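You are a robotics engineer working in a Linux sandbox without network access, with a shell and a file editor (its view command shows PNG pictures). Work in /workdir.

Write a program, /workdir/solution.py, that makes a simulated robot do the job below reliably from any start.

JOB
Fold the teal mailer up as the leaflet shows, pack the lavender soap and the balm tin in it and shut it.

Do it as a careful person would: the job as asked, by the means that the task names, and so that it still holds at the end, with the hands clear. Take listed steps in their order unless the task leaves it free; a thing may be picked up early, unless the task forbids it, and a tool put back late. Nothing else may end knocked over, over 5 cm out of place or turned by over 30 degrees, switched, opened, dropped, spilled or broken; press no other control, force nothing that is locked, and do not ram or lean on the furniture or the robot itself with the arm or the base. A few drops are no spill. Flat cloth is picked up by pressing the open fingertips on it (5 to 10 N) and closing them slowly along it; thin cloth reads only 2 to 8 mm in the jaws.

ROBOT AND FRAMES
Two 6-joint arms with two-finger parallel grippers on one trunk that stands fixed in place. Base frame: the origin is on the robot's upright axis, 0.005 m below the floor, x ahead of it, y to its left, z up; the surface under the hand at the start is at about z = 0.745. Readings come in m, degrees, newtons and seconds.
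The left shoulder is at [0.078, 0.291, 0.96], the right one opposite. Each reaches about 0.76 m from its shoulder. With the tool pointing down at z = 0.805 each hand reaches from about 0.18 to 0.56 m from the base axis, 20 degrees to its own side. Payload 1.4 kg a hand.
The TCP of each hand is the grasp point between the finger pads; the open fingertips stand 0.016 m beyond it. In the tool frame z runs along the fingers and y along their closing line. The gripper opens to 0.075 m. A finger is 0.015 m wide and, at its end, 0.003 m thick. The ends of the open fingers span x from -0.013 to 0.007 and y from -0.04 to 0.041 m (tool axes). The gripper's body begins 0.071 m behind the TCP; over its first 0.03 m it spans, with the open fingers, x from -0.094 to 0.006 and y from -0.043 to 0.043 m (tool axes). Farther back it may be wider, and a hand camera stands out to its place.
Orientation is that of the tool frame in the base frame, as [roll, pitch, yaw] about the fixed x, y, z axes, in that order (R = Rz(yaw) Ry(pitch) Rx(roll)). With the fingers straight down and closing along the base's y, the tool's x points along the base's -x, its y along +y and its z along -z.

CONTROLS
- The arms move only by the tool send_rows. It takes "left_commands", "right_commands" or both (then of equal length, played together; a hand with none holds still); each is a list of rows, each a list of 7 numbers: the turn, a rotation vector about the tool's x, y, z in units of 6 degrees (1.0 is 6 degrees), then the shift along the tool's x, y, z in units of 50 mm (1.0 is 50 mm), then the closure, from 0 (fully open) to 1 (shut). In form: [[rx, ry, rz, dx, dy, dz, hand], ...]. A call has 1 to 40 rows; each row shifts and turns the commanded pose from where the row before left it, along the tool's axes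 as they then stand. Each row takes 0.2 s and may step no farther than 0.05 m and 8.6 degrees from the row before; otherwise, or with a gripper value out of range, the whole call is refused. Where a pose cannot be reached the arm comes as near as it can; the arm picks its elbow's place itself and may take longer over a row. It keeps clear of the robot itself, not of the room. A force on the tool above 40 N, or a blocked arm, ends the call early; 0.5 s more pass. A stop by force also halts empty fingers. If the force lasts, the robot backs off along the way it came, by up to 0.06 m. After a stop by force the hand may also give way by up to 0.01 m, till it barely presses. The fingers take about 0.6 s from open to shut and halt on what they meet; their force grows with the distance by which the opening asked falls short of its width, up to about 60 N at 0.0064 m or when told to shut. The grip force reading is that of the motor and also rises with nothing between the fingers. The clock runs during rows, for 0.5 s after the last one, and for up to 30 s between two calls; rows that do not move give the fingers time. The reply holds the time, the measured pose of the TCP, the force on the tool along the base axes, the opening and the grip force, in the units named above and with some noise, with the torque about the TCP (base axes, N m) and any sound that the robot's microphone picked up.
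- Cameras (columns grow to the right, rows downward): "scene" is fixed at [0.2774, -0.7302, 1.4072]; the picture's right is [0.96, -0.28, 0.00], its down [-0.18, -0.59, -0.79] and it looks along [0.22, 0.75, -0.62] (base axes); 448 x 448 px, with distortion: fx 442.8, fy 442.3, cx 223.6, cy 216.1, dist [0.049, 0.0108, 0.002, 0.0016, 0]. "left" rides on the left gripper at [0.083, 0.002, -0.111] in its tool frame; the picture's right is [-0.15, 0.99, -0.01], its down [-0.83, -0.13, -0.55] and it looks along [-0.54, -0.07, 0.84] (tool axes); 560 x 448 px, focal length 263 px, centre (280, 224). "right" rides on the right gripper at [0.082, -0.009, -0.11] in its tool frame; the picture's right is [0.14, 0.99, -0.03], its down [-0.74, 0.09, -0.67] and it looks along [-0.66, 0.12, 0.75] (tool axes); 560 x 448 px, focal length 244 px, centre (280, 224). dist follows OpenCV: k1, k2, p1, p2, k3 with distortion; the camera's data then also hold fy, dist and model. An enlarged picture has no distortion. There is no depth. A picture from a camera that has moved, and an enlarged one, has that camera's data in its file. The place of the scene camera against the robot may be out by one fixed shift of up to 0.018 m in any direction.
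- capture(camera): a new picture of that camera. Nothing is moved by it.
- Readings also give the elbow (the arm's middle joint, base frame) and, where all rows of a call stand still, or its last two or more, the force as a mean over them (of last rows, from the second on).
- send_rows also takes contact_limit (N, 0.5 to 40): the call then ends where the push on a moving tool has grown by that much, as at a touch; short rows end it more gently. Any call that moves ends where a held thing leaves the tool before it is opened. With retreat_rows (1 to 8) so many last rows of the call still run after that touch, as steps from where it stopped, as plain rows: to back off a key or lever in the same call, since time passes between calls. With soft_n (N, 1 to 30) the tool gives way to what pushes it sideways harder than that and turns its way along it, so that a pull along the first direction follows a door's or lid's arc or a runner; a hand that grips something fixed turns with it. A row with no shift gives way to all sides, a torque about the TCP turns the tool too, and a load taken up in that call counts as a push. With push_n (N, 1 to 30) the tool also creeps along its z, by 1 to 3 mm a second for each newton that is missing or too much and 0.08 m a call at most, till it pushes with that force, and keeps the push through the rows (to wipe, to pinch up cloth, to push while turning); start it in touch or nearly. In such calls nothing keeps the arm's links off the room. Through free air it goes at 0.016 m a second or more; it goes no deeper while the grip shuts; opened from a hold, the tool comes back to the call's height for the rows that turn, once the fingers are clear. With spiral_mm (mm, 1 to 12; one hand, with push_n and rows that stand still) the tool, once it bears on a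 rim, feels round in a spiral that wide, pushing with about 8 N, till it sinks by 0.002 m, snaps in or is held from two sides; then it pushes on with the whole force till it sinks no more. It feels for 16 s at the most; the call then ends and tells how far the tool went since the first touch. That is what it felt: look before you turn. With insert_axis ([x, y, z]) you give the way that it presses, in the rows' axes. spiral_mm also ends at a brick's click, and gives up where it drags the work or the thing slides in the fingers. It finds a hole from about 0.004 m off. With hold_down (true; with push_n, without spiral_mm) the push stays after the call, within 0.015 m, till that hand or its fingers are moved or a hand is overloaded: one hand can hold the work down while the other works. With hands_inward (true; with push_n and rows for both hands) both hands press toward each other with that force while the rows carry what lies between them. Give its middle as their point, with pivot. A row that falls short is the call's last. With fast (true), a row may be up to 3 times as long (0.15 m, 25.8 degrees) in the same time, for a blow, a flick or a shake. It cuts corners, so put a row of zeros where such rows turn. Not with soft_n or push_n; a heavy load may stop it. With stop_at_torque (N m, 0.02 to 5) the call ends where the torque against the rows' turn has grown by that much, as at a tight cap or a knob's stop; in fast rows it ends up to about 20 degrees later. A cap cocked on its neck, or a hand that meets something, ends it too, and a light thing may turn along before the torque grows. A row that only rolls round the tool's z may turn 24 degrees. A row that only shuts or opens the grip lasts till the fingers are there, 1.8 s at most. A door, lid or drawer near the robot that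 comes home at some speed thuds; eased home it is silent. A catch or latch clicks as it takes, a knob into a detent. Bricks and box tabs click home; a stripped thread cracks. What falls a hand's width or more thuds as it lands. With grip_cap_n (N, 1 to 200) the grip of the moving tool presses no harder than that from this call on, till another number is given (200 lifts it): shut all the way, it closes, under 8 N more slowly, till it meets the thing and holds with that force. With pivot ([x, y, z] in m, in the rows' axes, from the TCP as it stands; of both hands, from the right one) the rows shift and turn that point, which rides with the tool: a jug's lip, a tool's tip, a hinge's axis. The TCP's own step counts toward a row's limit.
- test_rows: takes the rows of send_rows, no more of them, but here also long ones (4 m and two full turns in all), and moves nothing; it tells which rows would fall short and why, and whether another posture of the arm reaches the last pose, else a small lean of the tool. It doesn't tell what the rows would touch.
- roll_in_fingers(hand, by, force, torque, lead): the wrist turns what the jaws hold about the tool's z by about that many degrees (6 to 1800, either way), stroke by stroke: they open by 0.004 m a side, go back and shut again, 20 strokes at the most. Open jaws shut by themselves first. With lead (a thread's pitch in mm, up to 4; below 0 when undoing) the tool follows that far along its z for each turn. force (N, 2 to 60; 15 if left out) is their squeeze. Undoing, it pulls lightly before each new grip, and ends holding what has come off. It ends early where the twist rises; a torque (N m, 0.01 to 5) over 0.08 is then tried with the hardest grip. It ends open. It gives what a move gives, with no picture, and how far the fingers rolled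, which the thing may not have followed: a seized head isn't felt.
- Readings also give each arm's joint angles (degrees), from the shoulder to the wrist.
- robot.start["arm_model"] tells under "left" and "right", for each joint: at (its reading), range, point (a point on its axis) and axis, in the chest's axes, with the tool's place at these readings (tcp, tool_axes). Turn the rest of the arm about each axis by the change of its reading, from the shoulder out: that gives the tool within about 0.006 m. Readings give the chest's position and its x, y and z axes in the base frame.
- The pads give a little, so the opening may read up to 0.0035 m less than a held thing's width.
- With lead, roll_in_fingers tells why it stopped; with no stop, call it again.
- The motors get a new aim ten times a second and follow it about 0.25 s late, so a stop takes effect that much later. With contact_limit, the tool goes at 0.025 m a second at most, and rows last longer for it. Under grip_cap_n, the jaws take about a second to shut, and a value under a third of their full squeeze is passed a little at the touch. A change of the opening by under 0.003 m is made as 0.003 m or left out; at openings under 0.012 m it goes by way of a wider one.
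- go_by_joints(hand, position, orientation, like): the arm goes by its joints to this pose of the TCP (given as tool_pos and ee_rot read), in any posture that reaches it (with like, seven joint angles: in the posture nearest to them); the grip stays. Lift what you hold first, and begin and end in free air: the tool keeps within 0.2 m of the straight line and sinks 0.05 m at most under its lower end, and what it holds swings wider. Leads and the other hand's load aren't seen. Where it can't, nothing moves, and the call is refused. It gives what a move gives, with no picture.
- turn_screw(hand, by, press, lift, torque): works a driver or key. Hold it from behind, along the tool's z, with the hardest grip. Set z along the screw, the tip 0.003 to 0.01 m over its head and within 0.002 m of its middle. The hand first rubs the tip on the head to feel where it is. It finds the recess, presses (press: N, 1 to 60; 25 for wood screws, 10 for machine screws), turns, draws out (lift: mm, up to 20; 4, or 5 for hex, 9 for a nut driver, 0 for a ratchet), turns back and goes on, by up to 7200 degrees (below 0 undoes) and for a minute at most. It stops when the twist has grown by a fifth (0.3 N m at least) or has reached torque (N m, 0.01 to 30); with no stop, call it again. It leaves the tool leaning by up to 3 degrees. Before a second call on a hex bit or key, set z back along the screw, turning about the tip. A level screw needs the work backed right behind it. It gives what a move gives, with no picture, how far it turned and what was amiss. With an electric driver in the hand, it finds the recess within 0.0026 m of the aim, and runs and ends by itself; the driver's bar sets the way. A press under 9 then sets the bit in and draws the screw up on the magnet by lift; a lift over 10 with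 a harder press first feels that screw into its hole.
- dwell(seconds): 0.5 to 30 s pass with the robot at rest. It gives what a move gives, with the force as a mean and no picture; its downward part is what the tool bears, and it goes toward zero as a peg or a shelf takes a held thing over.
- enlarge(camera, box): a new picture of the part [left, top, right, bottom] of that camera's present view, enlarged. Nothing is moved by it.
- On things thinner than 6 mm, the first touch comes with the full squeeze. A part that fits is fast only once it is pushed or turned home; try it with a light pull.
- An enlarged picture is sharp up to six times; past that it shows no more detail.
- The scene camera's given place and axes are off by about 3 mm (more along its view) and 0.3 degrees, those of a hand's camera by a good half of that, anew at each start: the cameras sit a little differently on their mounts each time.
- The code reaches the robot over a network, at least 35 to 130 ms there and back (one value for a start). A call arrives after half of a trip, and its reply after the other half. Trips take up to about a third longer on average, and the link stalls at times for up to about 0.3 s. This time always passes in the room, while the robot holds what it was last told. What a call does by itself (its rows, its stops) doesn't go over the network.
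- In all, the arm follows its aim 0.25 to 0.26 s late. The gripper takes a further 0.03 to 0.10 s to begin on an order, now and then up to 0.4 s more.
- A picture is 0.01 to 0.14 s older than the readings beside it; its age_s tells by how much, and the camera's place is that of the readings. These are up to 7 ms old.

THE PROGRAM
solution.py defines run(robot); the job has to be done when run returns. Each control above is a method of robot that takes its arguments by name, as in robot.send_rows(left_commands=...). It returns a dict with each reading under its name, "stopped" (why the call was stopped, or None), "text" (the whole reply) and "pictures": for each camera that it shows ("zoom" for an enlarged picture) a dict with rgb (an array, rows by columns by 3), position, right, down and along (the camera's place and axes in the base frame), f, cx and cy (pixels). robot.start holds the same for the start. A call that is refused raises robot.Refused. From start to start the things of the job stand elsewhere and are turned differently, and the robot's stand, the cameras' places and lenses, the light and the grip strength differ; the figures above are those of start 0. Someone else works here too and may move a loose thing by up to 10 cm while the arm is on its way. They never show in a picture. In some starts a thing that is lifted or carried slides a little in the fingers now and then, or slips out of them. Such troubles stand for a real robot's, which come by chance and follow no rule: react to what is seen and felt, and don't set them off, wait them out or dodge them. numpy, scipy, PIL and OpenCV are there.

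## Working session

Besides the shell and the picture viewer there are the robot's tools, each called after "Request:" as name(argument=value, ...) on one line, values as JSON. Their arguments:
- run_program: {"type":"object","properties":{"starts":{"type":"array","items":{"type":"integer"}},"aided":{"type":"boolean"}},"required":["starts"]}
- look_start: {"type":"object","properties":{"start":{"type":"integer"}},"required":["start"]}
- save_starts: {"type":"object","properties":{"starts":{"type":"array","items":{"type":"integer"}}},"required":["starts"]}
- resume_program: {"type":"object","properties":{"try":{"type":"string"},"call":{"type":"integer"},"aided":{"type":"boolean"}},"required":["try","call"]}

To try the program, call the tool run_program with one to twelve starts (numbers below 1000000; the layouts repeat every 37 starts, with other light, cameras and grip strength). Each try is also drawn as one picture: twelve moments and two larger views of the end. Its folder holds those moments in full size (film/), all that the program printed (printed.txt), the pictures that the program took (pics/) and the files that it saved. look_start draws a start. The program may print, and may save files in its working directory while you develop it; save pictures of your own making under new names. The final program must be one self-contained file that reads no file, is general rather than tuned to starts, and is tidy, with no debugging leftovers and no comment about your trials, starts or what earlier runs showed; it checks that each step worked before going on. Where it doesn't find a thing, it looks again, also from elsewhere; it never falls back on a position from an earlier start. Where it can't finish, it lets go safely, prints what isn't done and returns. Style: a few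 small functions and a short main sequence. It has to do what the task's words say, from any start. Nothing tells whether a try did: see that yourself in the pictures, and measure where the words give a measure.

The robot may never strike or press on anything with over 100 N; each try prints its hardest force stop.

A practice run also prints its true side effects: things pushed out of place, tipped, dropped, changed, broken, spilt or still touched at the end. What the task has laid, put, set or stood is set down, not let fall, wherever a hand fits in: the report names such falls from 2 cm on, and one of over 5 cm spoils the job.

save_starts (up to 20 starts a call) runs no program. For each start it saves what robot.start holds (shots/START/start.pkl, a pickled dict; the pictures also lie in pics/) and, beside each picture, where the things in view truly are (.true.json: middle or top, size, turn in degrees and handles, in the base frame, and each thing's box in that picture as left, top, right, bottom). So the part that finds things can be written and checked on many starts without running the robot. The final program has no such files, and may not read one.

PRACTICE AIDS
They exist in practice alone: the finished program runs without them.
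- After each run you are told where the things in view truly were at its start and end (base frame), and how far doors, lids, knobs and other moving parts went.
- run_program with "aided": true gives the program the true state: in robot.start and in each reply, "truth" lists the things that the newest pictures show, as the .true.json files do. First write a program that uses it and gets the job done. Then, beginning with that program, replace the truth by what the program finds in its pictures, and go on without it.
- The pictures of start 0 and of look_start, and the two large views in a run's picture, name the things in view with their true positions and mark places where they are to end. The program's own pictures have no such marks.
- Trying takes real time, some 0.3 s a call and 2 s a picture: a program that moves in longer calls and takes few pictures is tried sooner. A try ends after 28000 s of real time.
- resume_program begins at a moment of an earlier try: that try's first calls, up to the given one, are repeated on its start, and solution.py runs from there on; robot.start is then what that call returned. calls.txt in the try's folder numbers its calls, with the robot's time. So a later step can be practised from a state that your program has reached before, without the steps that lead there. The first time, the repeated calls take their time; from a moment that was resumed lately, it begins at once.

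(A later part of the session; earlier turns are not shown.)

Request:
run_program(starts=[1,3,6,8,10,11], aided=true)

```text
start 1: the program ran to its end; ended at 665 s after 492 calls; force stops 0; side effects: none; picture: runs/105_start1/film.png
truly, at the start (base frame, m): teal mailer middle [0.441, -0.004, 0.748], turned -132.0 degrees; lavender soap middle [0.339, -0.403, 0.758], turned 98.0 degrees; teal mailer inside top [0.444, -0.007, 0.75], turned -132.0 degrees; balm tin middle [0.503, 0.25, 0.755], turned 106.0 degrees; teal mailer right inner wall middle [0.313, -0.147, 0.748], turned to 0.0 degrees (shut 90.0, open 0.0); teal mailer right wall top middle [0.336, -0.121, 0.748], turned to 0.0 degrees (shut 90.0, open 0.0); teal mailer right outer wall middle [0.36, -0.094, 0.748], turned to -0.0 degrees (shut 90.0, open 0.0); teal mailer right front ear middle [0.302, -0.027, 0.748], turned to -0.0 degrees (shut 90.0, open 0.0); teal mailer right back ear middle [0.433, -0.144, 0.748], turned to 0.0 degrees (shut 90.0, open 0.0); teal mailer front wall middle [0.375, 0.055, 0.748], turned to 0.0 degrees (shut 90.0, open 0.0); teal mailer back wall middle [0.507, -0.063, 0.748], turned to -0.0 degrees (shut 90.0, open 0.0); teal mailer right lid wing middle [0.505, -0.197, 0.748], turned to 0.0 degrees (shut 90.0, open 0.0); teal mailer left front ear middle [0.449, 0.136, 0.748], turned to -0.0 degrees (shut 90.0, open 0.0); teal mailer lid middle [0.572, -0.122, 0.748], turned to -0.0 degrees (shut 90.0, open 0.0); teal mailer left outer wall middle [0.521, 0.086, 0.748], turned to -0.0 degrees (shut 90.0, open 0.0); teal mailer left back ear middle [0.579, 0.019, 0.748], turned to 0.0 degrees (shut 90.0, open 0.0)
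truly, at the end (base frame, m): teal mailer left wall top middle [0.36, 0.073, 0.813], turned to 90.1 degrees (shut 90.0, open 0.0); teal mailer left outer wall middle [0.359, 0.076, 0.781], turned to 89.6 degrees (shut 90.0, open 0.0); teal mailer left inner wall middle [0.361, 0.07, 0.781], turned to 89.3 degrees (shut 90.0, open 0.0); teal mailer right wall top middle [0.415, -0.088, 0.813], turned to 90.0 degrees (shut 90.0, open 0.0); teal mailer right outer wall middle [0.416, -0.091, 0.781], turned to 89.6 degrees (shut 90.0, open 0.0); teal mailer right inner wall middle [0.414, -0.084, 0.781], turned to 89.3 degrees (shut 90.0, open 0.0); teal mailer front wall middle [0.334, -0.026, 0.78], turned to 89.3 degrees (shut 90.0, open 0.0); teal mailer lid middle [0.388, -0.007, 0.811], turned to 91.3 degrees (shut 90.0, open 0.0); teal mailer back wall middle [0.44, 0.011, 0.781], turned to 91.1 degrees (shut 90.0, open 0.0)
truly, parts that move: teal mailer right inner wall turns from 90 (shut) to 0 (open) degrees: 0 at the start, 0 to 105.1 on the way, 89.3 at the end; teal mailer right wall top turns from 90 (shut) to 0 (open) degrees: 0 at the start, 0 to 99.2 on the way, 90 at the end; teal mailer right outer wall turns from 90 (shut) to 0 (open) degrees: -0 at the start, -0 to 90.4 on the way, 89.6 at the end; teal mailer right front ear turns from 90 (shut) to 0 (open) degrees: -0 at the start, -1.1 to 172 on the way, 89.5 at the end; teal mailer right back ear turns from 90 (shut) to 0 (open) degrees: 0 at the start, -1.4 to 172 on the way, 89.5 at the end; teal mailer front wall turns from 90 (shut) to 0 (open) degrees: 0 at the start, 0 to 92.4 on the way, 89.3 at the end; teal mailer back wall turns from 90 (shut) to 0 (open) degrees: -0 at the start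, -0.3 to 107.3 on the way, 91.1 at the end; teal mailer right lid wing turns from 90 (shut) to 0 (open) degrees: 0 at the start, -0.2 to 172 on the way, 103.2 at the end

start 3: the program ran to its end; ended at 685 s after 512 calls; force stops 0; side effects: none; picture: runs/105_start3/film.png
truly, at the start (base frame, m): teal mailer middle [0.251, 0.115, 0.749], turned -98.0 degrees; lavender soap middle [0.388, -0.111, 0.758], turned -10.0 degrees; teal mailer inside top [0.255, 0.114, 0.75], turned -98.0 degrees; balm tin middle [0.396, 0.421, 0.756], turned 158.0 degrees; teal mailer right inner wall middle [0.225, -0.076, 0.749], turned to 0.0 degrees (shut 90.0, open 0.0); teal mailer left inner wall middle [0.277, 0.305, 0.749], turned to 0.0 degrees (shut 90.0, open 0.0); teal mailer right wall top middle [0.23, -0.041, 0.749], turned to 0.0 degrees (shut 90.0, open 0.0); teal mailer left wall top middle [0.272, 0.27, 0.749], turned to 0.0 degrees (shut 90.0, open 0.0); teal mailer right back ear middle [0.323, -0.006, 0.749], turned to 0.0 degrees (shut 90.0, open 0.0); teal mailer right outer wall middle [0.235, -0.005, 0.749], turned to -0.0 degrees (shut 90.0, open 0.0); teal mailer right lid wing middle [0.412, -0.009, 0.749], turned to 0.0 degrees (shut 90.0, open 0.0); teal mailer left outer wall middle [0.267, 0.235, 0.749], turned to -0.0 degrees (shut 90.0, open 0.0)
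truly, at the end (base frame, m): teal mailer middle [0.385, 0.001, 0.749], turned -69.0 degrees; teal mailer left wall top middle [0.354, 0.081, 0.814], turned to 90.3 degrees (shut 90.0, open 0.0); teal mailer left outer wall middle [0.353, 0.084, 0.781], turned to 89.6 degrees (shut 90.0, open 0.0); teal mailer right front ear middle [0.386, -0.09, 0.78], turned to 89.5 degrees (shut 90.0, open 0.0); teal mailer right wall top middle [0.416, -0.078, 0.814], turned to 90.5 degrees (shut 90.0, open 0.0); teal mailer left inner wall middle [0.355, 0.077, 0.782], turned to 89.0 degrees (shut 90.0, open 0.0); teal mailer right outer wall middle [0.417, -0.081, 0.781], turned to 89.6 degrees (shut 90.0, open 0.0); teal mailer right inner wall middle [0.415, -0.075, 0.782], turned to 88.9 degrees (shut 90.0, open 0.0); teal mailer right lid wing middle [0.412, -0.065, 0.788], turned to 103.2 degrees (shut 90.0, open 0.0); teal mailer front wall middle [0.332, -0.02, 0.781], turned to 89.2 degrees (shut 90.0, open 0.0); teal mailer tuck flap middle [0.335, -0.018, 0.78], turned to 88.3 degrees (shut 90.0, open 0.0); teal mailer lid middle [0.385, 0.001, 0.811], turned to 91.3 degrees (shut 90.0, open 0.0); teal mailer back wall middle [0.437, 0.022, 0.781], turned to 91.1 degrees (shut 90.0, open 0.0); leaflet middle [0.714, 0.237, 0.88], turned -89.0 degrees
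truly, parts that move: teal mailer right inner wall turns from 90 (shut) to 0 (open) degrees: 0 at the start, 0 to 109.8 on the way, 88.9 at the end; teal mailer left inner wall turns from 90 (shut) to 0 (open) degrees: 0 at the start, 0 to 108.7 on the way, 89 at the end; teal mailer right wall top turns from 90 (shut) to 0 (open) degrees: 0 at the start, 0 to 99 on the way, 90.5 at the end; teal mailer left wall top turns from 90 (shut) to 0 (open) degrees: 0 at the start, 0 to 93 on the way, 90.3 at the end; teal mailer right back ear turns from 90 (shut) to 0 (open) degrees: 0 at the start, -1.3 to 172 on the way, 89.5 at the end; teal mailer right outer wall turns from 90 (shut) to 0 (open) degrees: -0 at the start, -0 to 90.4 on the way, 89.6 at the end; teal mailer right lid wing turns from 90 (shut) to 0 (open) degrees: 0 at the start, 0 to 172 on the way, 103.2 at the end; teal mailer left outer wall turns from 90 (shut) to 0 (open) degrees: -0 at the start, -0 to 90.4 on the way, 89.6 at the end

start 6: the program ran to its end; ended at 663 s after 488 calls; force stops 0; side effects: none; picture: runs/105_start6/film.png
truly, at the start (base frame, m): teal mailer middle [0.404, -0.042, 0.738], turned 164.0 degrees; lavender soap middle [0.346, -0.379, 0.748], turned -127.0 degrees; teal mailer inside top [0.403, -0.046, 0.739], turned 164.0 degrees; balm tin middle [0.402, 0.222, 0.745], turned -13.0 degrees; teal mailer right front ear middle [0.322, 0.072, 0.738], turned to -0.0 degrees (shut 90.0, open 0.0); teal mailer tuck flap middle [0.332, -0.293, 0.738], turned to -0.0 degrees (shut 90.0, open 0.0); teal mailer lid middle [0.355, -0.212, 0.738], turned to -0.0 degrees (shut 90.0, open 0.0); teal mailer right outer wall middle [0.287,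 -0.009, 0.738], turned to -0.0 degrees (shut 90.0, open 0.0); teal mailer left lid wing middle [0.452, -0.24, 0.738], turned to 0.0 degrees (shut 90.0, open 0.0); teal mailer right wall top middle [0.253, 0.001, 0.738], turned to 0.0 degrees (shut 90.0, open 0.0); teal mailer front wall middle [0.428, 0.043, 0.738], turned to 0.0 degrees (shut 90.0, open 0.0); teal mailer right inner wall middle [0.219, 0.01, 0.738], turned to 0.0 degrees (shut 90.0, open 0.0); teal mailer right lid wing middle [0.258, -0.184, 0.738], turned to 0.0 degrees (shut 90.0, open 0.0); teal mailer back wall middle [0.379, -0.128, 0.738], turned to -0.0 degrees (shut 90.0, open 0.0); teal mailer left back ear middle [0.485, -0.157, 0.738], turned to 0.0 degrees (shut 90.0, open 0.0); teal mailer right back ear middle [0.274, -0.096, 0.738], turned to 0.0 degrees (shut 90.0, open 0.0)
truly, at the end (base frame, m): teal mailer left wall top middle [0.364, 0.079, 0.803], turned to 90.1 degrees (shut 90.0, open 0.0); teal mailer right front ear middle [0.396, -0.091, 0.769], turned to 89.5 degrees (shut 90.0, open 0.0); teal mailer right wall top middle [0.426, -0.079, 0.803], turned to 88.6 degrees (shut 90.0, open 0.0); teal mailer left outer wall middle [0.363, 0.083, 0.771], turned to 89.6 degrees (shut 90.0, open 0.0); teal mailer left inner wall middle [0.365, 0.076, 0.771], turned to 89.2 degrees (shut 90.0, open 0.0); teal mailer left lid wing middle [0.369, 0.071, 0.777], turned to 94.4 degrees (shut 90.0, open 0.0); teal mailer right outer wall middle [0.427, -0.082, 0.771], turned to 89.6 degrees (shut 90.0, open 0.0); teal mailer right inner wall middle [0.425, -0.076, 0.771], turned to 90.8 degrees (shut 90.0, open 0.0); teal mailer right lid wing middle [0.422, -0.066, 0.777], turned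 to 103.2 degrees (shut 90.0, open 0.0); teal mailer front wall middle [0.342, -0.021, 0.77], turned to 89.2 degrees (shut 90.0, open 0.0); teal mailer tuck flap middle [0.345, -0.02, 0.769], turned to 88.3 degrees (shut 90.0, open 0.0); teal mailer lid middle [0.395, 0.0, 0.8], turned to 91.3 degrees (shut 90.0, open 0.0); teal mailer back wall middle [0.447, 0.02, 0.77], turned to 91.1 degrees (shut 90.0, open 0.0)
truly, parts that move: teal mailer right front ear turns from 90 (shut) to 0 (open) degrees: -0 at the start, -1.2 to 172 on the way, 89.5 at the end; teal mailer tuck flap turns from 90 (shut) to 0 (open) degrees: -0 at the start, -1.1 to 103.2 on the way, 88.3 at the end; teal mailer lid turns from 90 (shut) to 0 (open) degrees: -0 at the start, -8.3 to 91.3 on the way, 91.3 at the end; teal mailer right outer wall turns from 90 (shut) to 0 (open) degrees: -0 at the start, -0 to 90.4 on the way, 89.6 at the end; teal mailer left lid wing turns from 90 (shut) to 0 (open) degrees: 0 at the start, 0 to 172 on the way, 94.4 at the end; teal mailer right wall top turns from 90 (shut) to 0 (open) degrees: 0 at the start, 0 to 98.8 on the way, 88.6 at the end; teal mailer front wall turns from 90 (shut) to 0 (open) degrees: 0 at the start, -0.1 to 92.4 on the way, 89.2 at the end; teal mailer right inner wall turns from 90 (shut) to 0 (open) degrees: 0 at the start, 0 to 109.9 on the way, 90.8 at the end

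start 8: the program ran to its end; ended at 483 s after 356 calls; force stops 0; side effects: gift right back ear is still touched; gift left side is still touched; gift left inner is still touched; gift right front ear is still touched; gift left roll is still touched; picture: runs/105_start8/film.png
truly, at the start (base frame, m): teal mailer middle [0.469, -0.003, 0.738], turned -131.0 degrees; lavender soap middle [0.368, -0.319, 0.748], turned 37.0 degrees; teal mailer inside top [0.472, -0.005, 0.74], turned -131.0 degrees; balm tin middle [0.411, 0.317, 0.746], turned -84.0 degrees; teal mailer right inner wall middle [0.343, -0.147, 0.738], turned to 0.0 degrees (shut 90.0, open 0.0); teal mailer right wall top middle [0.366, -0.121, 0.738], turned to 0.0 degrees (shut 90.0, open 0.0); teal mailer right outer wall middle [0.39, -0.094, 0.738], turned to -0.0 degrees (shut 90.0, open 0.0); teal mailer right front ear middle [0.331, -0.028, 0.738], turned to -0.0 degrees (shut 90.0, open 0.0); teal mailer front wall middle [0.402, 0.056, 0.738], turned to 0.0 degrees (shut 90.0, open 0.0); teal mailer right back ear middle [0.463, -0.143, 0.738], turned to 0.0 degrees (shut 90.0, open 0.0); teal mailer left front ear middle [0.475, 0.138, 0.738], turned to -0.0 degrees (shut 90.0, open 0.0); teal mailer right lid wing middle [0.536, -0.195, 0.738], turned to 0.0 degrees (shut 90.0, open 0.0); teal mailer back wall middle [0.536, -0.061, 0.738], turned to -0.0 degrees (shut 90.0, open 0.0); teal mailer left outer wall middle [0.549, 0.089, 0.738], turned to -0.0 degrees (shut 90.0, open 0.0); teal mailer lid middle [0.602, -0.119, 0.738], turned to -0.0 degrees (shut 90.0, open 0.0); teal mailer left wall top middle [0.572, 0.116, 0.738], turned to 0.0 degrees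 (shut 90.0, open 0.0)
truly, at the end (base frame, m): teal mailer middle [0.365, -0.004, 0.738], turned -92.0 degrees; lavender soap middle [0.466, -0.406, 0.748], turned -1.0 degrees; balm tin middle [0.483, 0.388, 0.746], turned -105.0 degrees; teal mailer left outer wall middle [0.368, 0.084, 0.771], turned to 90.0 degrees (shut 90.0, open 0.0); teal mailer left inner wall middle [0.368, 0.078, 0.774], turned to 112.5 degrees (shut 90.0, open 0.0); teal mailer right back ear middle [0.396, -0.09, 0.771], turned to 89.8 degrees (shut 90.0, open 0.0); teal mailer left back ear middle [0.402, 0.08, 0.771], turned to 89.6 degrees (shut 90.0, open 0.0); teal mailer left wall top middle [0.368, 0.081, 0.805], turned to 67.5 degrees (shut 90.0, open 0.0); teal mailer left front ear middle [0.332, 0.082, 0.773], turned to 89.6 degrees (shut 90.0, open 0.0); teal mailer right outer wall middle [0.361, -0.125, 0.739], turned to 0.7 degrees (shut 90.0, open 0.0); teal mailer right front ear middle [0.326, -0.089, 0.773], turned to 88.6 degrees (shut 90.0, open 0.0); teal mailer right wall top middle [0.36, -0.161, 0.739], turned to 0.0 degrees (shut 90.0, open 0.0); teal mailer back wall middle [0.424, -0.006, 0.771], turned to 85.4 degrees (shut 90.0, open 0.0); teal mailer right lid wing middle [0.431, -0.108, 0.858], turned to 0.0 degrees (shut 90.0, open 0.0); teal mailer front wall middle [0.304, -0.002, 0.77], turned to 82.0 degrees (shut 90.0, open 0.0); teal mailer left lid wing middle [0.437, 0.094, 0.858], turned to 0.5 degrees (shut 90.0, open 0.0)
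truly, parts that move: teal mailer right inner wall turns from 90 (shut) to 0 (open) degrees: 0 at the start, 0 to 0 on the way, -0 at the end; teal mailer right wall top turns from 90 (shut) to 0 (open) degrees: 0 at the start, 0 to 0 on the way, 0 at the end; teal mailer right outer wall turns from 90 (shut) to 0 (open) degrees: -0 at the start, -1.1 to 5.9 on the way, 0.7 at the end; teal mailer right front ear turns from 90 (shut) to 0 (open) degrees: -0 at the start, -1.2 to 172 on the way, 88.6 at the end; teal mailer front wall turns from 90 (shut) to 0 (open) degrees: 0 at the start, 0 to 92.4 on the way, 82 at the end; teal mailer right back ear turns from 90 (shut) to 0 (open) degrees: 0 at the start, -1.4 to 172 on the way, 89.8 at the end; teal mailer left front ear turns from 90 (shut) to 0 (open) degrees: -0 at the start, -1.2 to 172 on the way, 89.6 at the end; teal mailer right lid wing turns from 90 (shut) to 0 (open) degrees: 0 at the start, 0 to 0 on the way, 0 at the end

start 10: the program ran to its end; ended at 697 s after 552 calls; force stops 0; side effects: none; picture: runs/105_start10/film.png
truly, at the start (base frame, m): teal mailer middle [0.415, 0.167, 0.746], turned 57.0 degrees; lavender soap middle [0.578, -0.096, 0.755], turned 67.0 degrees; teal mailer inside top [0.412, 0.169, 0.747], turned 57.0 degrees; balm tin middle [0.283, 0.497, 0.753], turned -106.0 degrees; teal mailer right lid wing middle [0.323, 0.348, 0.746], turned to 0.0 degrees (shut 90.0, open 0.0); teal mailer lid middle [0.268, 0.264, 0.746], turned to -0.0 degrees (shut 90.0, open 0.0); teal mailer right back ear middle [0.403, 0.307, 0.746], turned to 0.0 degrees (shut 90.0, open 0.0); teal mailer back wall middle [0.341, 0.216, 0.746], turned to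 -0.0 degrees (shut 90.0, open 0.0); teal mailer tuck flap middle [0.198, 0.31, 0.746], turned to -0.0 degrees (shut 90.0, open 0.0); teal mailer right outer wall middle [0.482, 0.268, 0.746], turned to -0.0 degrees (shut 90.0, open 0.0); teal mailer left lid wing middle [0.212, 0.18, 0.746], turned to 0.0 degrees (shut 90.0, open 0.0); teal mailer right wall top middle [0.502, 0.298, 0.746], turned to 0.0 degrees (shut 90.0, open 0.0); teal mailer right inner wall middle [0.521, 0.327, 0.746], turned to 0.0 degrees (shut 90.0, open 0.0); teal mailer left back ear middle [0.282, 0.123, 0.746], turned to 0.0 degrees (shut 90.0, open 0.0); teal mailer right front ear middle [0.549, 0.21, 0.746], turned to -0.0 degrees (shut 90.0, open 0.0); teal mailer left outer wall middle [0.349, 0.066, 0.746], turned to -0.0 degrees (shut 90.0, open 0.0)
truly, at the end (base frame, m): teal mailer middle [0.393, -0.004, 0.746], turned -69.0 degrees; teal mailer left wall top middle [0.362, 0.076, 0.811], turned to 86.8 degrees (shut 90.0, open 0.0); teal mailer right wall top middle [0.424, -0.083, 0.811], turned to 87.4 degrees (shut 90.0, open 0.0); teal mailer left outer wall middle [0.361, 0.079, 0.779], turned to 89.6 degrees (shut 90.0, open 0.0); teal mailer left inner wall middle [0.364, 0.072, 0.779], turned to 92.5 degrees (shut 90.0, open 0.0); teal mailer left lid wing middle [0.367, 0.068, 0.785], turned to 92.7 degrees (shut 90.0, open 0.0); teal mailer right outer wall middle [0.425, -0.086, 0.779], turned to 89.6 degrees (shut 90.0, open 0.0); teal mailer right inner wall middle [0.422, -0.08, 0.779], turned to 91.9 degrees (shut 90.0, open 0.0); teal mailer right lid wing middle [0.42, -0.07, 0.785], turned to 103.2 degrees (shut 90.0, open 0.0); teal mailer front wall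 middle [0.34, -0.024, 0.778], turned to 89.2 degrees (shut 90.0, open 0.0); teal mailer tuck flap middle [0.343, -0.023, 0.777], turned to 88.3 degrees (shut 90.0, open 0.0); teal mailer lid middle [0.393, -0.004, 0.808], turned to 91.3 degrees (shut 90.0, open 0.0); teal mailer back wall middle [0.445, 0.016, 0.778], turned to 91.1 degrees (shut 90.0, open 0.0)
truly, parts that move: teal mailer right lid wing turns from 90 (shut) to 0 (open) degrees: 0 at the start, 0 to 172 on the way, 103.2 at the end; teal mailer lid turns from 90 (shut) to 0 (open) degrees: -0 at the start, -8.9 to 91.3 on the way, 91.3 at the end; teal mailer right back ear turns from 90 (shut) to 0 (open) degrees: 0 at the start, -1.3 to 172 on the way, 89.5 at the end; teal mailer back wall turns from 90 (shut) to 0 (open) degrees: -0 at the start, -0.3 to 109 on the way, 91.1 at the end; teal mailer tuck flap turns from 90 (shut) to 0 (open) degrees: -0 at the start, -1.2 to 103.3 on the way, 88.3 at the end; teal mailer right outer wall turns from 90 (shut) to 0 (open) degrees: -0 at the start, -0 to 90.4 on the way, 89.6 at the end; teal mailer left lid wing turns from 90 (shut) to 0 (open) degrees: 0 at the start, 0 to 172 on the way, 92.7 at the end; teal mailer right wall top turns from 90 (shut) to 0 (open) degrees: 0 at the start, 0 to 99.1 on the way, 87.4 at the end

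start 11: the program ran to its end; ended at 448 s after 333 calls; force stops 0; side effects: gift is still touched; gift right back ear is still touched; gift left side is still touched; gift left inner is still touched; picture: runs/105_start11/film.png
truly, at the start (base frame, m): teal mailer middle [0.345, -0.018, 0.74], turned -104.0 degrees; lavender soap middle [0.251, -0.329, 0.75], turned 178.0 degrees; teal mailer inside top [0.349, -0.019, 0.741], turned -104.0 degrees; balm tin middle [0.483, 0.165, 0.748], turned -169.0 degrees; teal mailer right inner wall middle [0.299, -0.205, 0.74], turned to 0.0 degrees (shut 90.0, open 0.0); teal mailer right wall top middle [0.307, -0.17, 0.74], turned to 0.0 degrees (shut 90.0, open 0.0); teal mailer right outer wall middle [0.316, -0.136, 0.74], turned to -0.0 degrees (shut 90.0, open 0.0); teal mailer right back ear middle [0.404, -0.146, 0.74], turned to 0.0 degrees (shut 90.0, open 0.0); teal mailer right front ear middle [0.233, -0.104, 0.74], turned to -0.0 degrees (shut 90.0, open 0.0); teal mailer right lid wing middle [0.492, -0.159, 0.74], turned to 0.0 degrees (shut 90.0, open 0.0); teal mailer back wall middle [0.432, -0.04, 0.74], turned to -0.0 degrees (shut 90.0, open 0.0); teal mailer front wall middle [0.259, 0.003, 0.74], turned to 0.0 degrees (shut 90.0, open 0.0); teal mailer lid middle [0.516, -0.061, 0.74], turned to -0.0 degrees (shut 90.0, open 0.0); teal mailer tuck flap middle [0.598, -0.081, 0.74], turned to -0.0 degrees (shut 90.0, open 0.0); teal mailer left back ear middle [0.457, 0.068, 0.74], turned to 0.0 degrees (shut 90.0, open 0.0); teal mailer left outer wall middle [0.374, 0.099, 0.74], turned to -0.0 degrees (shut 90.0, open 0.0)
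truly, at the end (base frame, m): teal mailer middle [0.389, -0.007, 0.74], turned -92.0 degrees; lavender soap middle [0.466, -0.401, 0.75], turned 180.0 degrees; teal mailer inside top [0.393, -0.008, 0.741], turned -92.0 degrees; balm tin middle [0.467, 0.393, 0.748], turned -169.0 degrees; teal mailer left inner wall middle [0.391, 0.064, 0.78], turned to 116.0 degrees (shut 90.0, open 0.0); teal mailer left outer wall middle [0.392, 0.081, 0.772], turned to 90.5 degrees (shut 90.0, open 0.0); teal mailer left back ear middle [0.423, 0.075, 0.771], turned to 94.3 degrees (shut 90.0, open 0.0); teal mailer left wall top middle [0.392, 0.078, 0.807], turned to 42.6 degrees (shut 90.0, open 0.0); teal mailer right back ear middle [0.419, -0.093, 0.771], turned to 90.3 degrees (shut 90.0, open 0.0); teal mailer right outer wall middle [0.386, -0.128, 0.74], turned to 0.6 degrees (shut 90.0, open 0.0); teal mailer left front ear middle [0.346, 0.078, 0.778], turned to 90.5 degrees (shut 90.0, open 0.0); teal mailer right front ear middle [0.326, -0.114, 0.772], turned to 21.3 degrees (shut 90.0, open 0.0); teal mailer right wall top middle [0.385, -0.164, 0.74], turned to -0.0 degrees (shut 90.0, open 0.0); teal mailer back wall middle [0.446, -0.009, 0.772], turned to 89.6 degrees (shut 90.0, open 0.0); teal mailer left lid wing middle [0.452, 0.092, 0.86], turned to 0.6 degrees (shut 90.0, open 0.0); teal mailer right inner wall middle [0.384, -0.199, 0.741], turned to -0.0 degrees (shut 90.0, open 0.0)
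truly, parts that move: teal mailer right inner wall turns from 90 (shut) to 0 (open) degrees: 0 at the start, 0 to 0 on the way, -0 at the end; teal mailer right wall top turns from 90 (shut) to 0 (open) degrees: 0 at the start, 0 to 0 on the way, -0 at the end; teal mailer right outer wall turns from 90 (shut) to 0 (open) degrees: -0 at the start, -0 to 5.1 on the way, 0.6 at the end; teal mailer right back ear turns from 90 (shut) to 0 (open) degrees: 0 at the start, -1.4 to 172 on the way, 90.3 at the end; teal mailer right front ear turns from 90 (shut) to 0 (open) degrees: -0 at the start, -1.1 to 21.3 on the way, 21.3 at the end; teal mailer right lid wing turns from 90 (shut) to 0 (open) degrees: 0 at the start, 0 to 0.1 on the way, 0.1 at the end; teal mailer back wall turns from 90 (shut) to 0 (open) degrees: -0 at the start, -0.3 to 109.2 on the way, 89.6 at the end; teal mailer front wall turns from 90 (shut) to 0 (open) degrees: 0 at the start, 0 to 80.6 on the way, 56.5 at the end
```

```bash
cd /workdir && dev/sm 6
```

```text
=== 105_start1 ? a132 b167 c192 d251(F87 B90)** e311** f359 g411 h459 i476 j491 J  -22 -4 -26 -6
[197] square_up box[378 -4 749] y-92 t1 F70 B82 L4 | d[-1.1 4.6 -1. ] dy0.6 B85/82 L1/4
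[217] fold_ears box[384 0 748] y-93 F56 B77 L12 | d[0.1 2.5 0. ] dy0.8 B82/77 L5/12
[469] tuck_in box[395 -2 748] y-72 soap[-36 0 13] tin[26 1 11] F90 B90 L39 w+172 w-94 | d[5.7 0. 0. ] dy0.1 F96/90 L35/39
END [491] press_lid box[387 -7 748] y-71 tin[26 2 10] F89 B91 L91 T88 w+103 w-94 
=== 105_start3 ? a133 b169 c194 d257(F86 B84)** e310** f352?? g431 h479 i496 j511 J  -21 -6 -24 -4
 # 366 {'stopped': 'stopped in row 14 (right hand): the held thing left the tool'}
END [511] press_lid box[385 1 749] y-69 soap[-39 4 12] tin[24 -5 10] F89 B91 L91 T88 w+103 w-94 
=== 105_start6  a109 b145 c170 d227(F87 B88)** e290** f352 g408 h455 i472 j487 J  -34 -8 -21 -6
 # 294 {'right hand out of reach, approached as far as the arm can': "row 1 (row 1: the arm can't take that pose from this posture; short by 0.0 m and 4.0 degrees)"}
 # 320 {'right hand out of reach, approached as far as the arm can': "row 1 (row 1: the arm can't take that pose from this posture; short by 0.0 m and 4.0 degrees)"}
 # 326 {'stopped': 'stopped in row 1 (right hand): the held thing left the tool'}
 # 344 {'right hand out of reach, approached as far as the arm can': "row 1 (row 1: the arm can't take that pose from this posture; short by 0.0 m and 4.0 degrees)"}
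END [487] press_lid box[395 0 738] y-69 soap[-41 0 13] tin[25 0 10] F89 B91 L91 T88 w+103 w-94 
=== 105_start8 ? a148 b184 c209 d273(F78 B86)* J  -21 -7 -24 -10
 # 57 {'stopped': 'stopped in row 1 (left hand): the held thing left the tool'}
 # 320 {'stopped': 'stopped in row 2 (left hand): the held thing left the tool'}
 # 323 {'stopped': 'stopped in row 4 (left hand): the held thing left the tool'}
[355] exc box[365 -4 738] y-92 l[-92 14 16] e[0 -1 2] f[-1 -4 13] g9.2 r[80 35 11] e[2 0 0] f[2 1 13] g2.2 F82 B85 L-3 t-68 i-112
=== 105_start10  a121 b156 c181 d261(F87 B87)** e325** f374? g470 h518 i535 j550 J  -32 -3 -23 0 -23 -1
[245] square_up box[387 5 747] y-90 t1 F56 B77 L10 | d[-1.9 0.1 -1. ] dy-0.0 fe-0/90
[249] square_up box[386 6 746] y-91 F56 B78 L10 | d[-1. 0.4 0. ] dy0.1 fe-0/90
 # 309 {'right hand out of reach, approached as far as the arm can': "row 1 (row 1: the arm can't take that pose from this posture; short by 0.0 m and 4.0 degrees)"}
 # 316 {'stopped': 'stopped in row 4 (right hand): the held thing left the tool'}
 # 360 {'right hand out of reach, approached as far as the arm can': "row 1 (row 1: the arm can't take that pose from this posture; short by 0.0 m and 3.0 degrees)"}
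 # 418 {'left hand out of reach, approached as far as the arm can': "row 2 (row 2: the arm would meet the robot's body; short by 0.012 m and 0.0 degrees)"}
 # 421 {'left hand out of reach, approached as far as the arm can': "row 1 (row 1: the arm would meet the robot's body; short by 0.013 m and 1.0 degrees)"}
 # 424 {'left hand out of reach, approached as far as the arm can': "row 1 (row 1: the arm would meet the robot's body; short by 0.012 m and 1.0 degrees)"}
 # 427 {'left hand out of reach, approached as far as the arm can': "row 1 (row 1: the arm would meet the robot's body; short by 0.012 m and 1.0 degrees)"}
 # 430 {'left hand out of reach, approached as far as the arm can': "row 1 (row 1: the arm would meet the robot's body; short by 0.011 m and 1.0 degrees)"}
 # 433 {'left hand out of reach, approached as far as the arm can': "row 1 (row 1: the arm would meet the robot's body; short by 0.012 m and 1.0 degrees)"}
 # 436 {'left hand out of reach, approached as far as the arm can': "row 1 (row 1: the arm would meet the robot's body; short by 0.009 m and 1.0 degrees)"}
 # 439 {'left hand out of reach, approached as far as the arm can': "row 1 (row 1: the arm would meet the robot's body; short by 0.022 m and 1.0 degrees)"}
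 # 442 {'left hand out of reach, approached as far as the arm can': "row 1 (row 1: the arm would meet the robot's body; short by 0.021 m and 1.0 degrees)"}
 # 450 {'left hand out of reach, approached as far as the arm can': "row 2 (row 2: the arm would meet the robot's body; short by 0.02 m and 5.0 degrees)"}
 # 453 {'left hand out of reach, approached as far as the arm can': "row 2 (row 2: the arm would meet the robot's body; short by 0.025 m and 6.0 degrees)"}
[523] turn_by_lid box[402 4 746] y-71 soap[-39 8 12] tin[23 4 10] F90 B91 L2 t+85 w+172 w-93 | d[0. 4.6 0. ] dy0.9 t+90/85 i+90/94 t-90/87
END [550] press_lid box[393 -4 746] y-69 soap[-40 6 12] tin[24 0 10] F89 B91 L91 T88 w+103 w-93 
=== 105_start11  a140 b175 c200 d261 J  -24 -8 -28 -5
[261] fold_ears box[385 -3 740] y-90 F56 B78 L10 fe+21 | d[ 0.6 -0.1 0. ] dy-0.1 fe+90/21
[293] clamp_ears box[385 -5 740] y-90 F56 B89 L-3 fe+21 | d[ 0.7 -0.5 0. ] dy-0.1 fe+90/21
 # 304 {'stopped': 'stopped in row 22 (left hand): the held thing left the tool'}
 # 307 {'stopped': 'stopped in row 1 (left hand): the held thing left the tool'}
EXC Failure('an inner side wall does not roll down') ['<lambda>:58', 'fold_side:1196', 'pinch_side:1155', 'require:26']
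[332] exc box[389 -7 740] y-92 l[-85 20 27] e[1 5 9] f[0 -1 7] g22.1 r[82 16 1] e[3 2 0] f[2 0 11] g2.2 F56 B90 L-3 fe+21 t-43 i-116
```

```bash
cd /workdir && ls && wc -l src/* dev/*.py
```

```text
bak
dev
pics
runs
shots
solution.py
src
start0
tmp
    78 src/a_head.py
   271 src/b_arm.py
   108 src/c_mailer.py
   269 src/d_eyes.py
   740 src/e_ops.py
    48 src/f_main.py
     3 dev/build.py
    24 dev/calib.py
    92 dev/dbg.py
    85 dev/de.py
    20 dev/ed.py
    27 dev/evl.py
     4 dev/full.py
    64 dev/geo.py
    25 dev/kin.py
   137 dev/lib.py
    66 dev/model.py
    21 dev/off.py
     7 dev/shots.py
     9 dev/show.py
  1514 dev/sol.py
  3612 total
```

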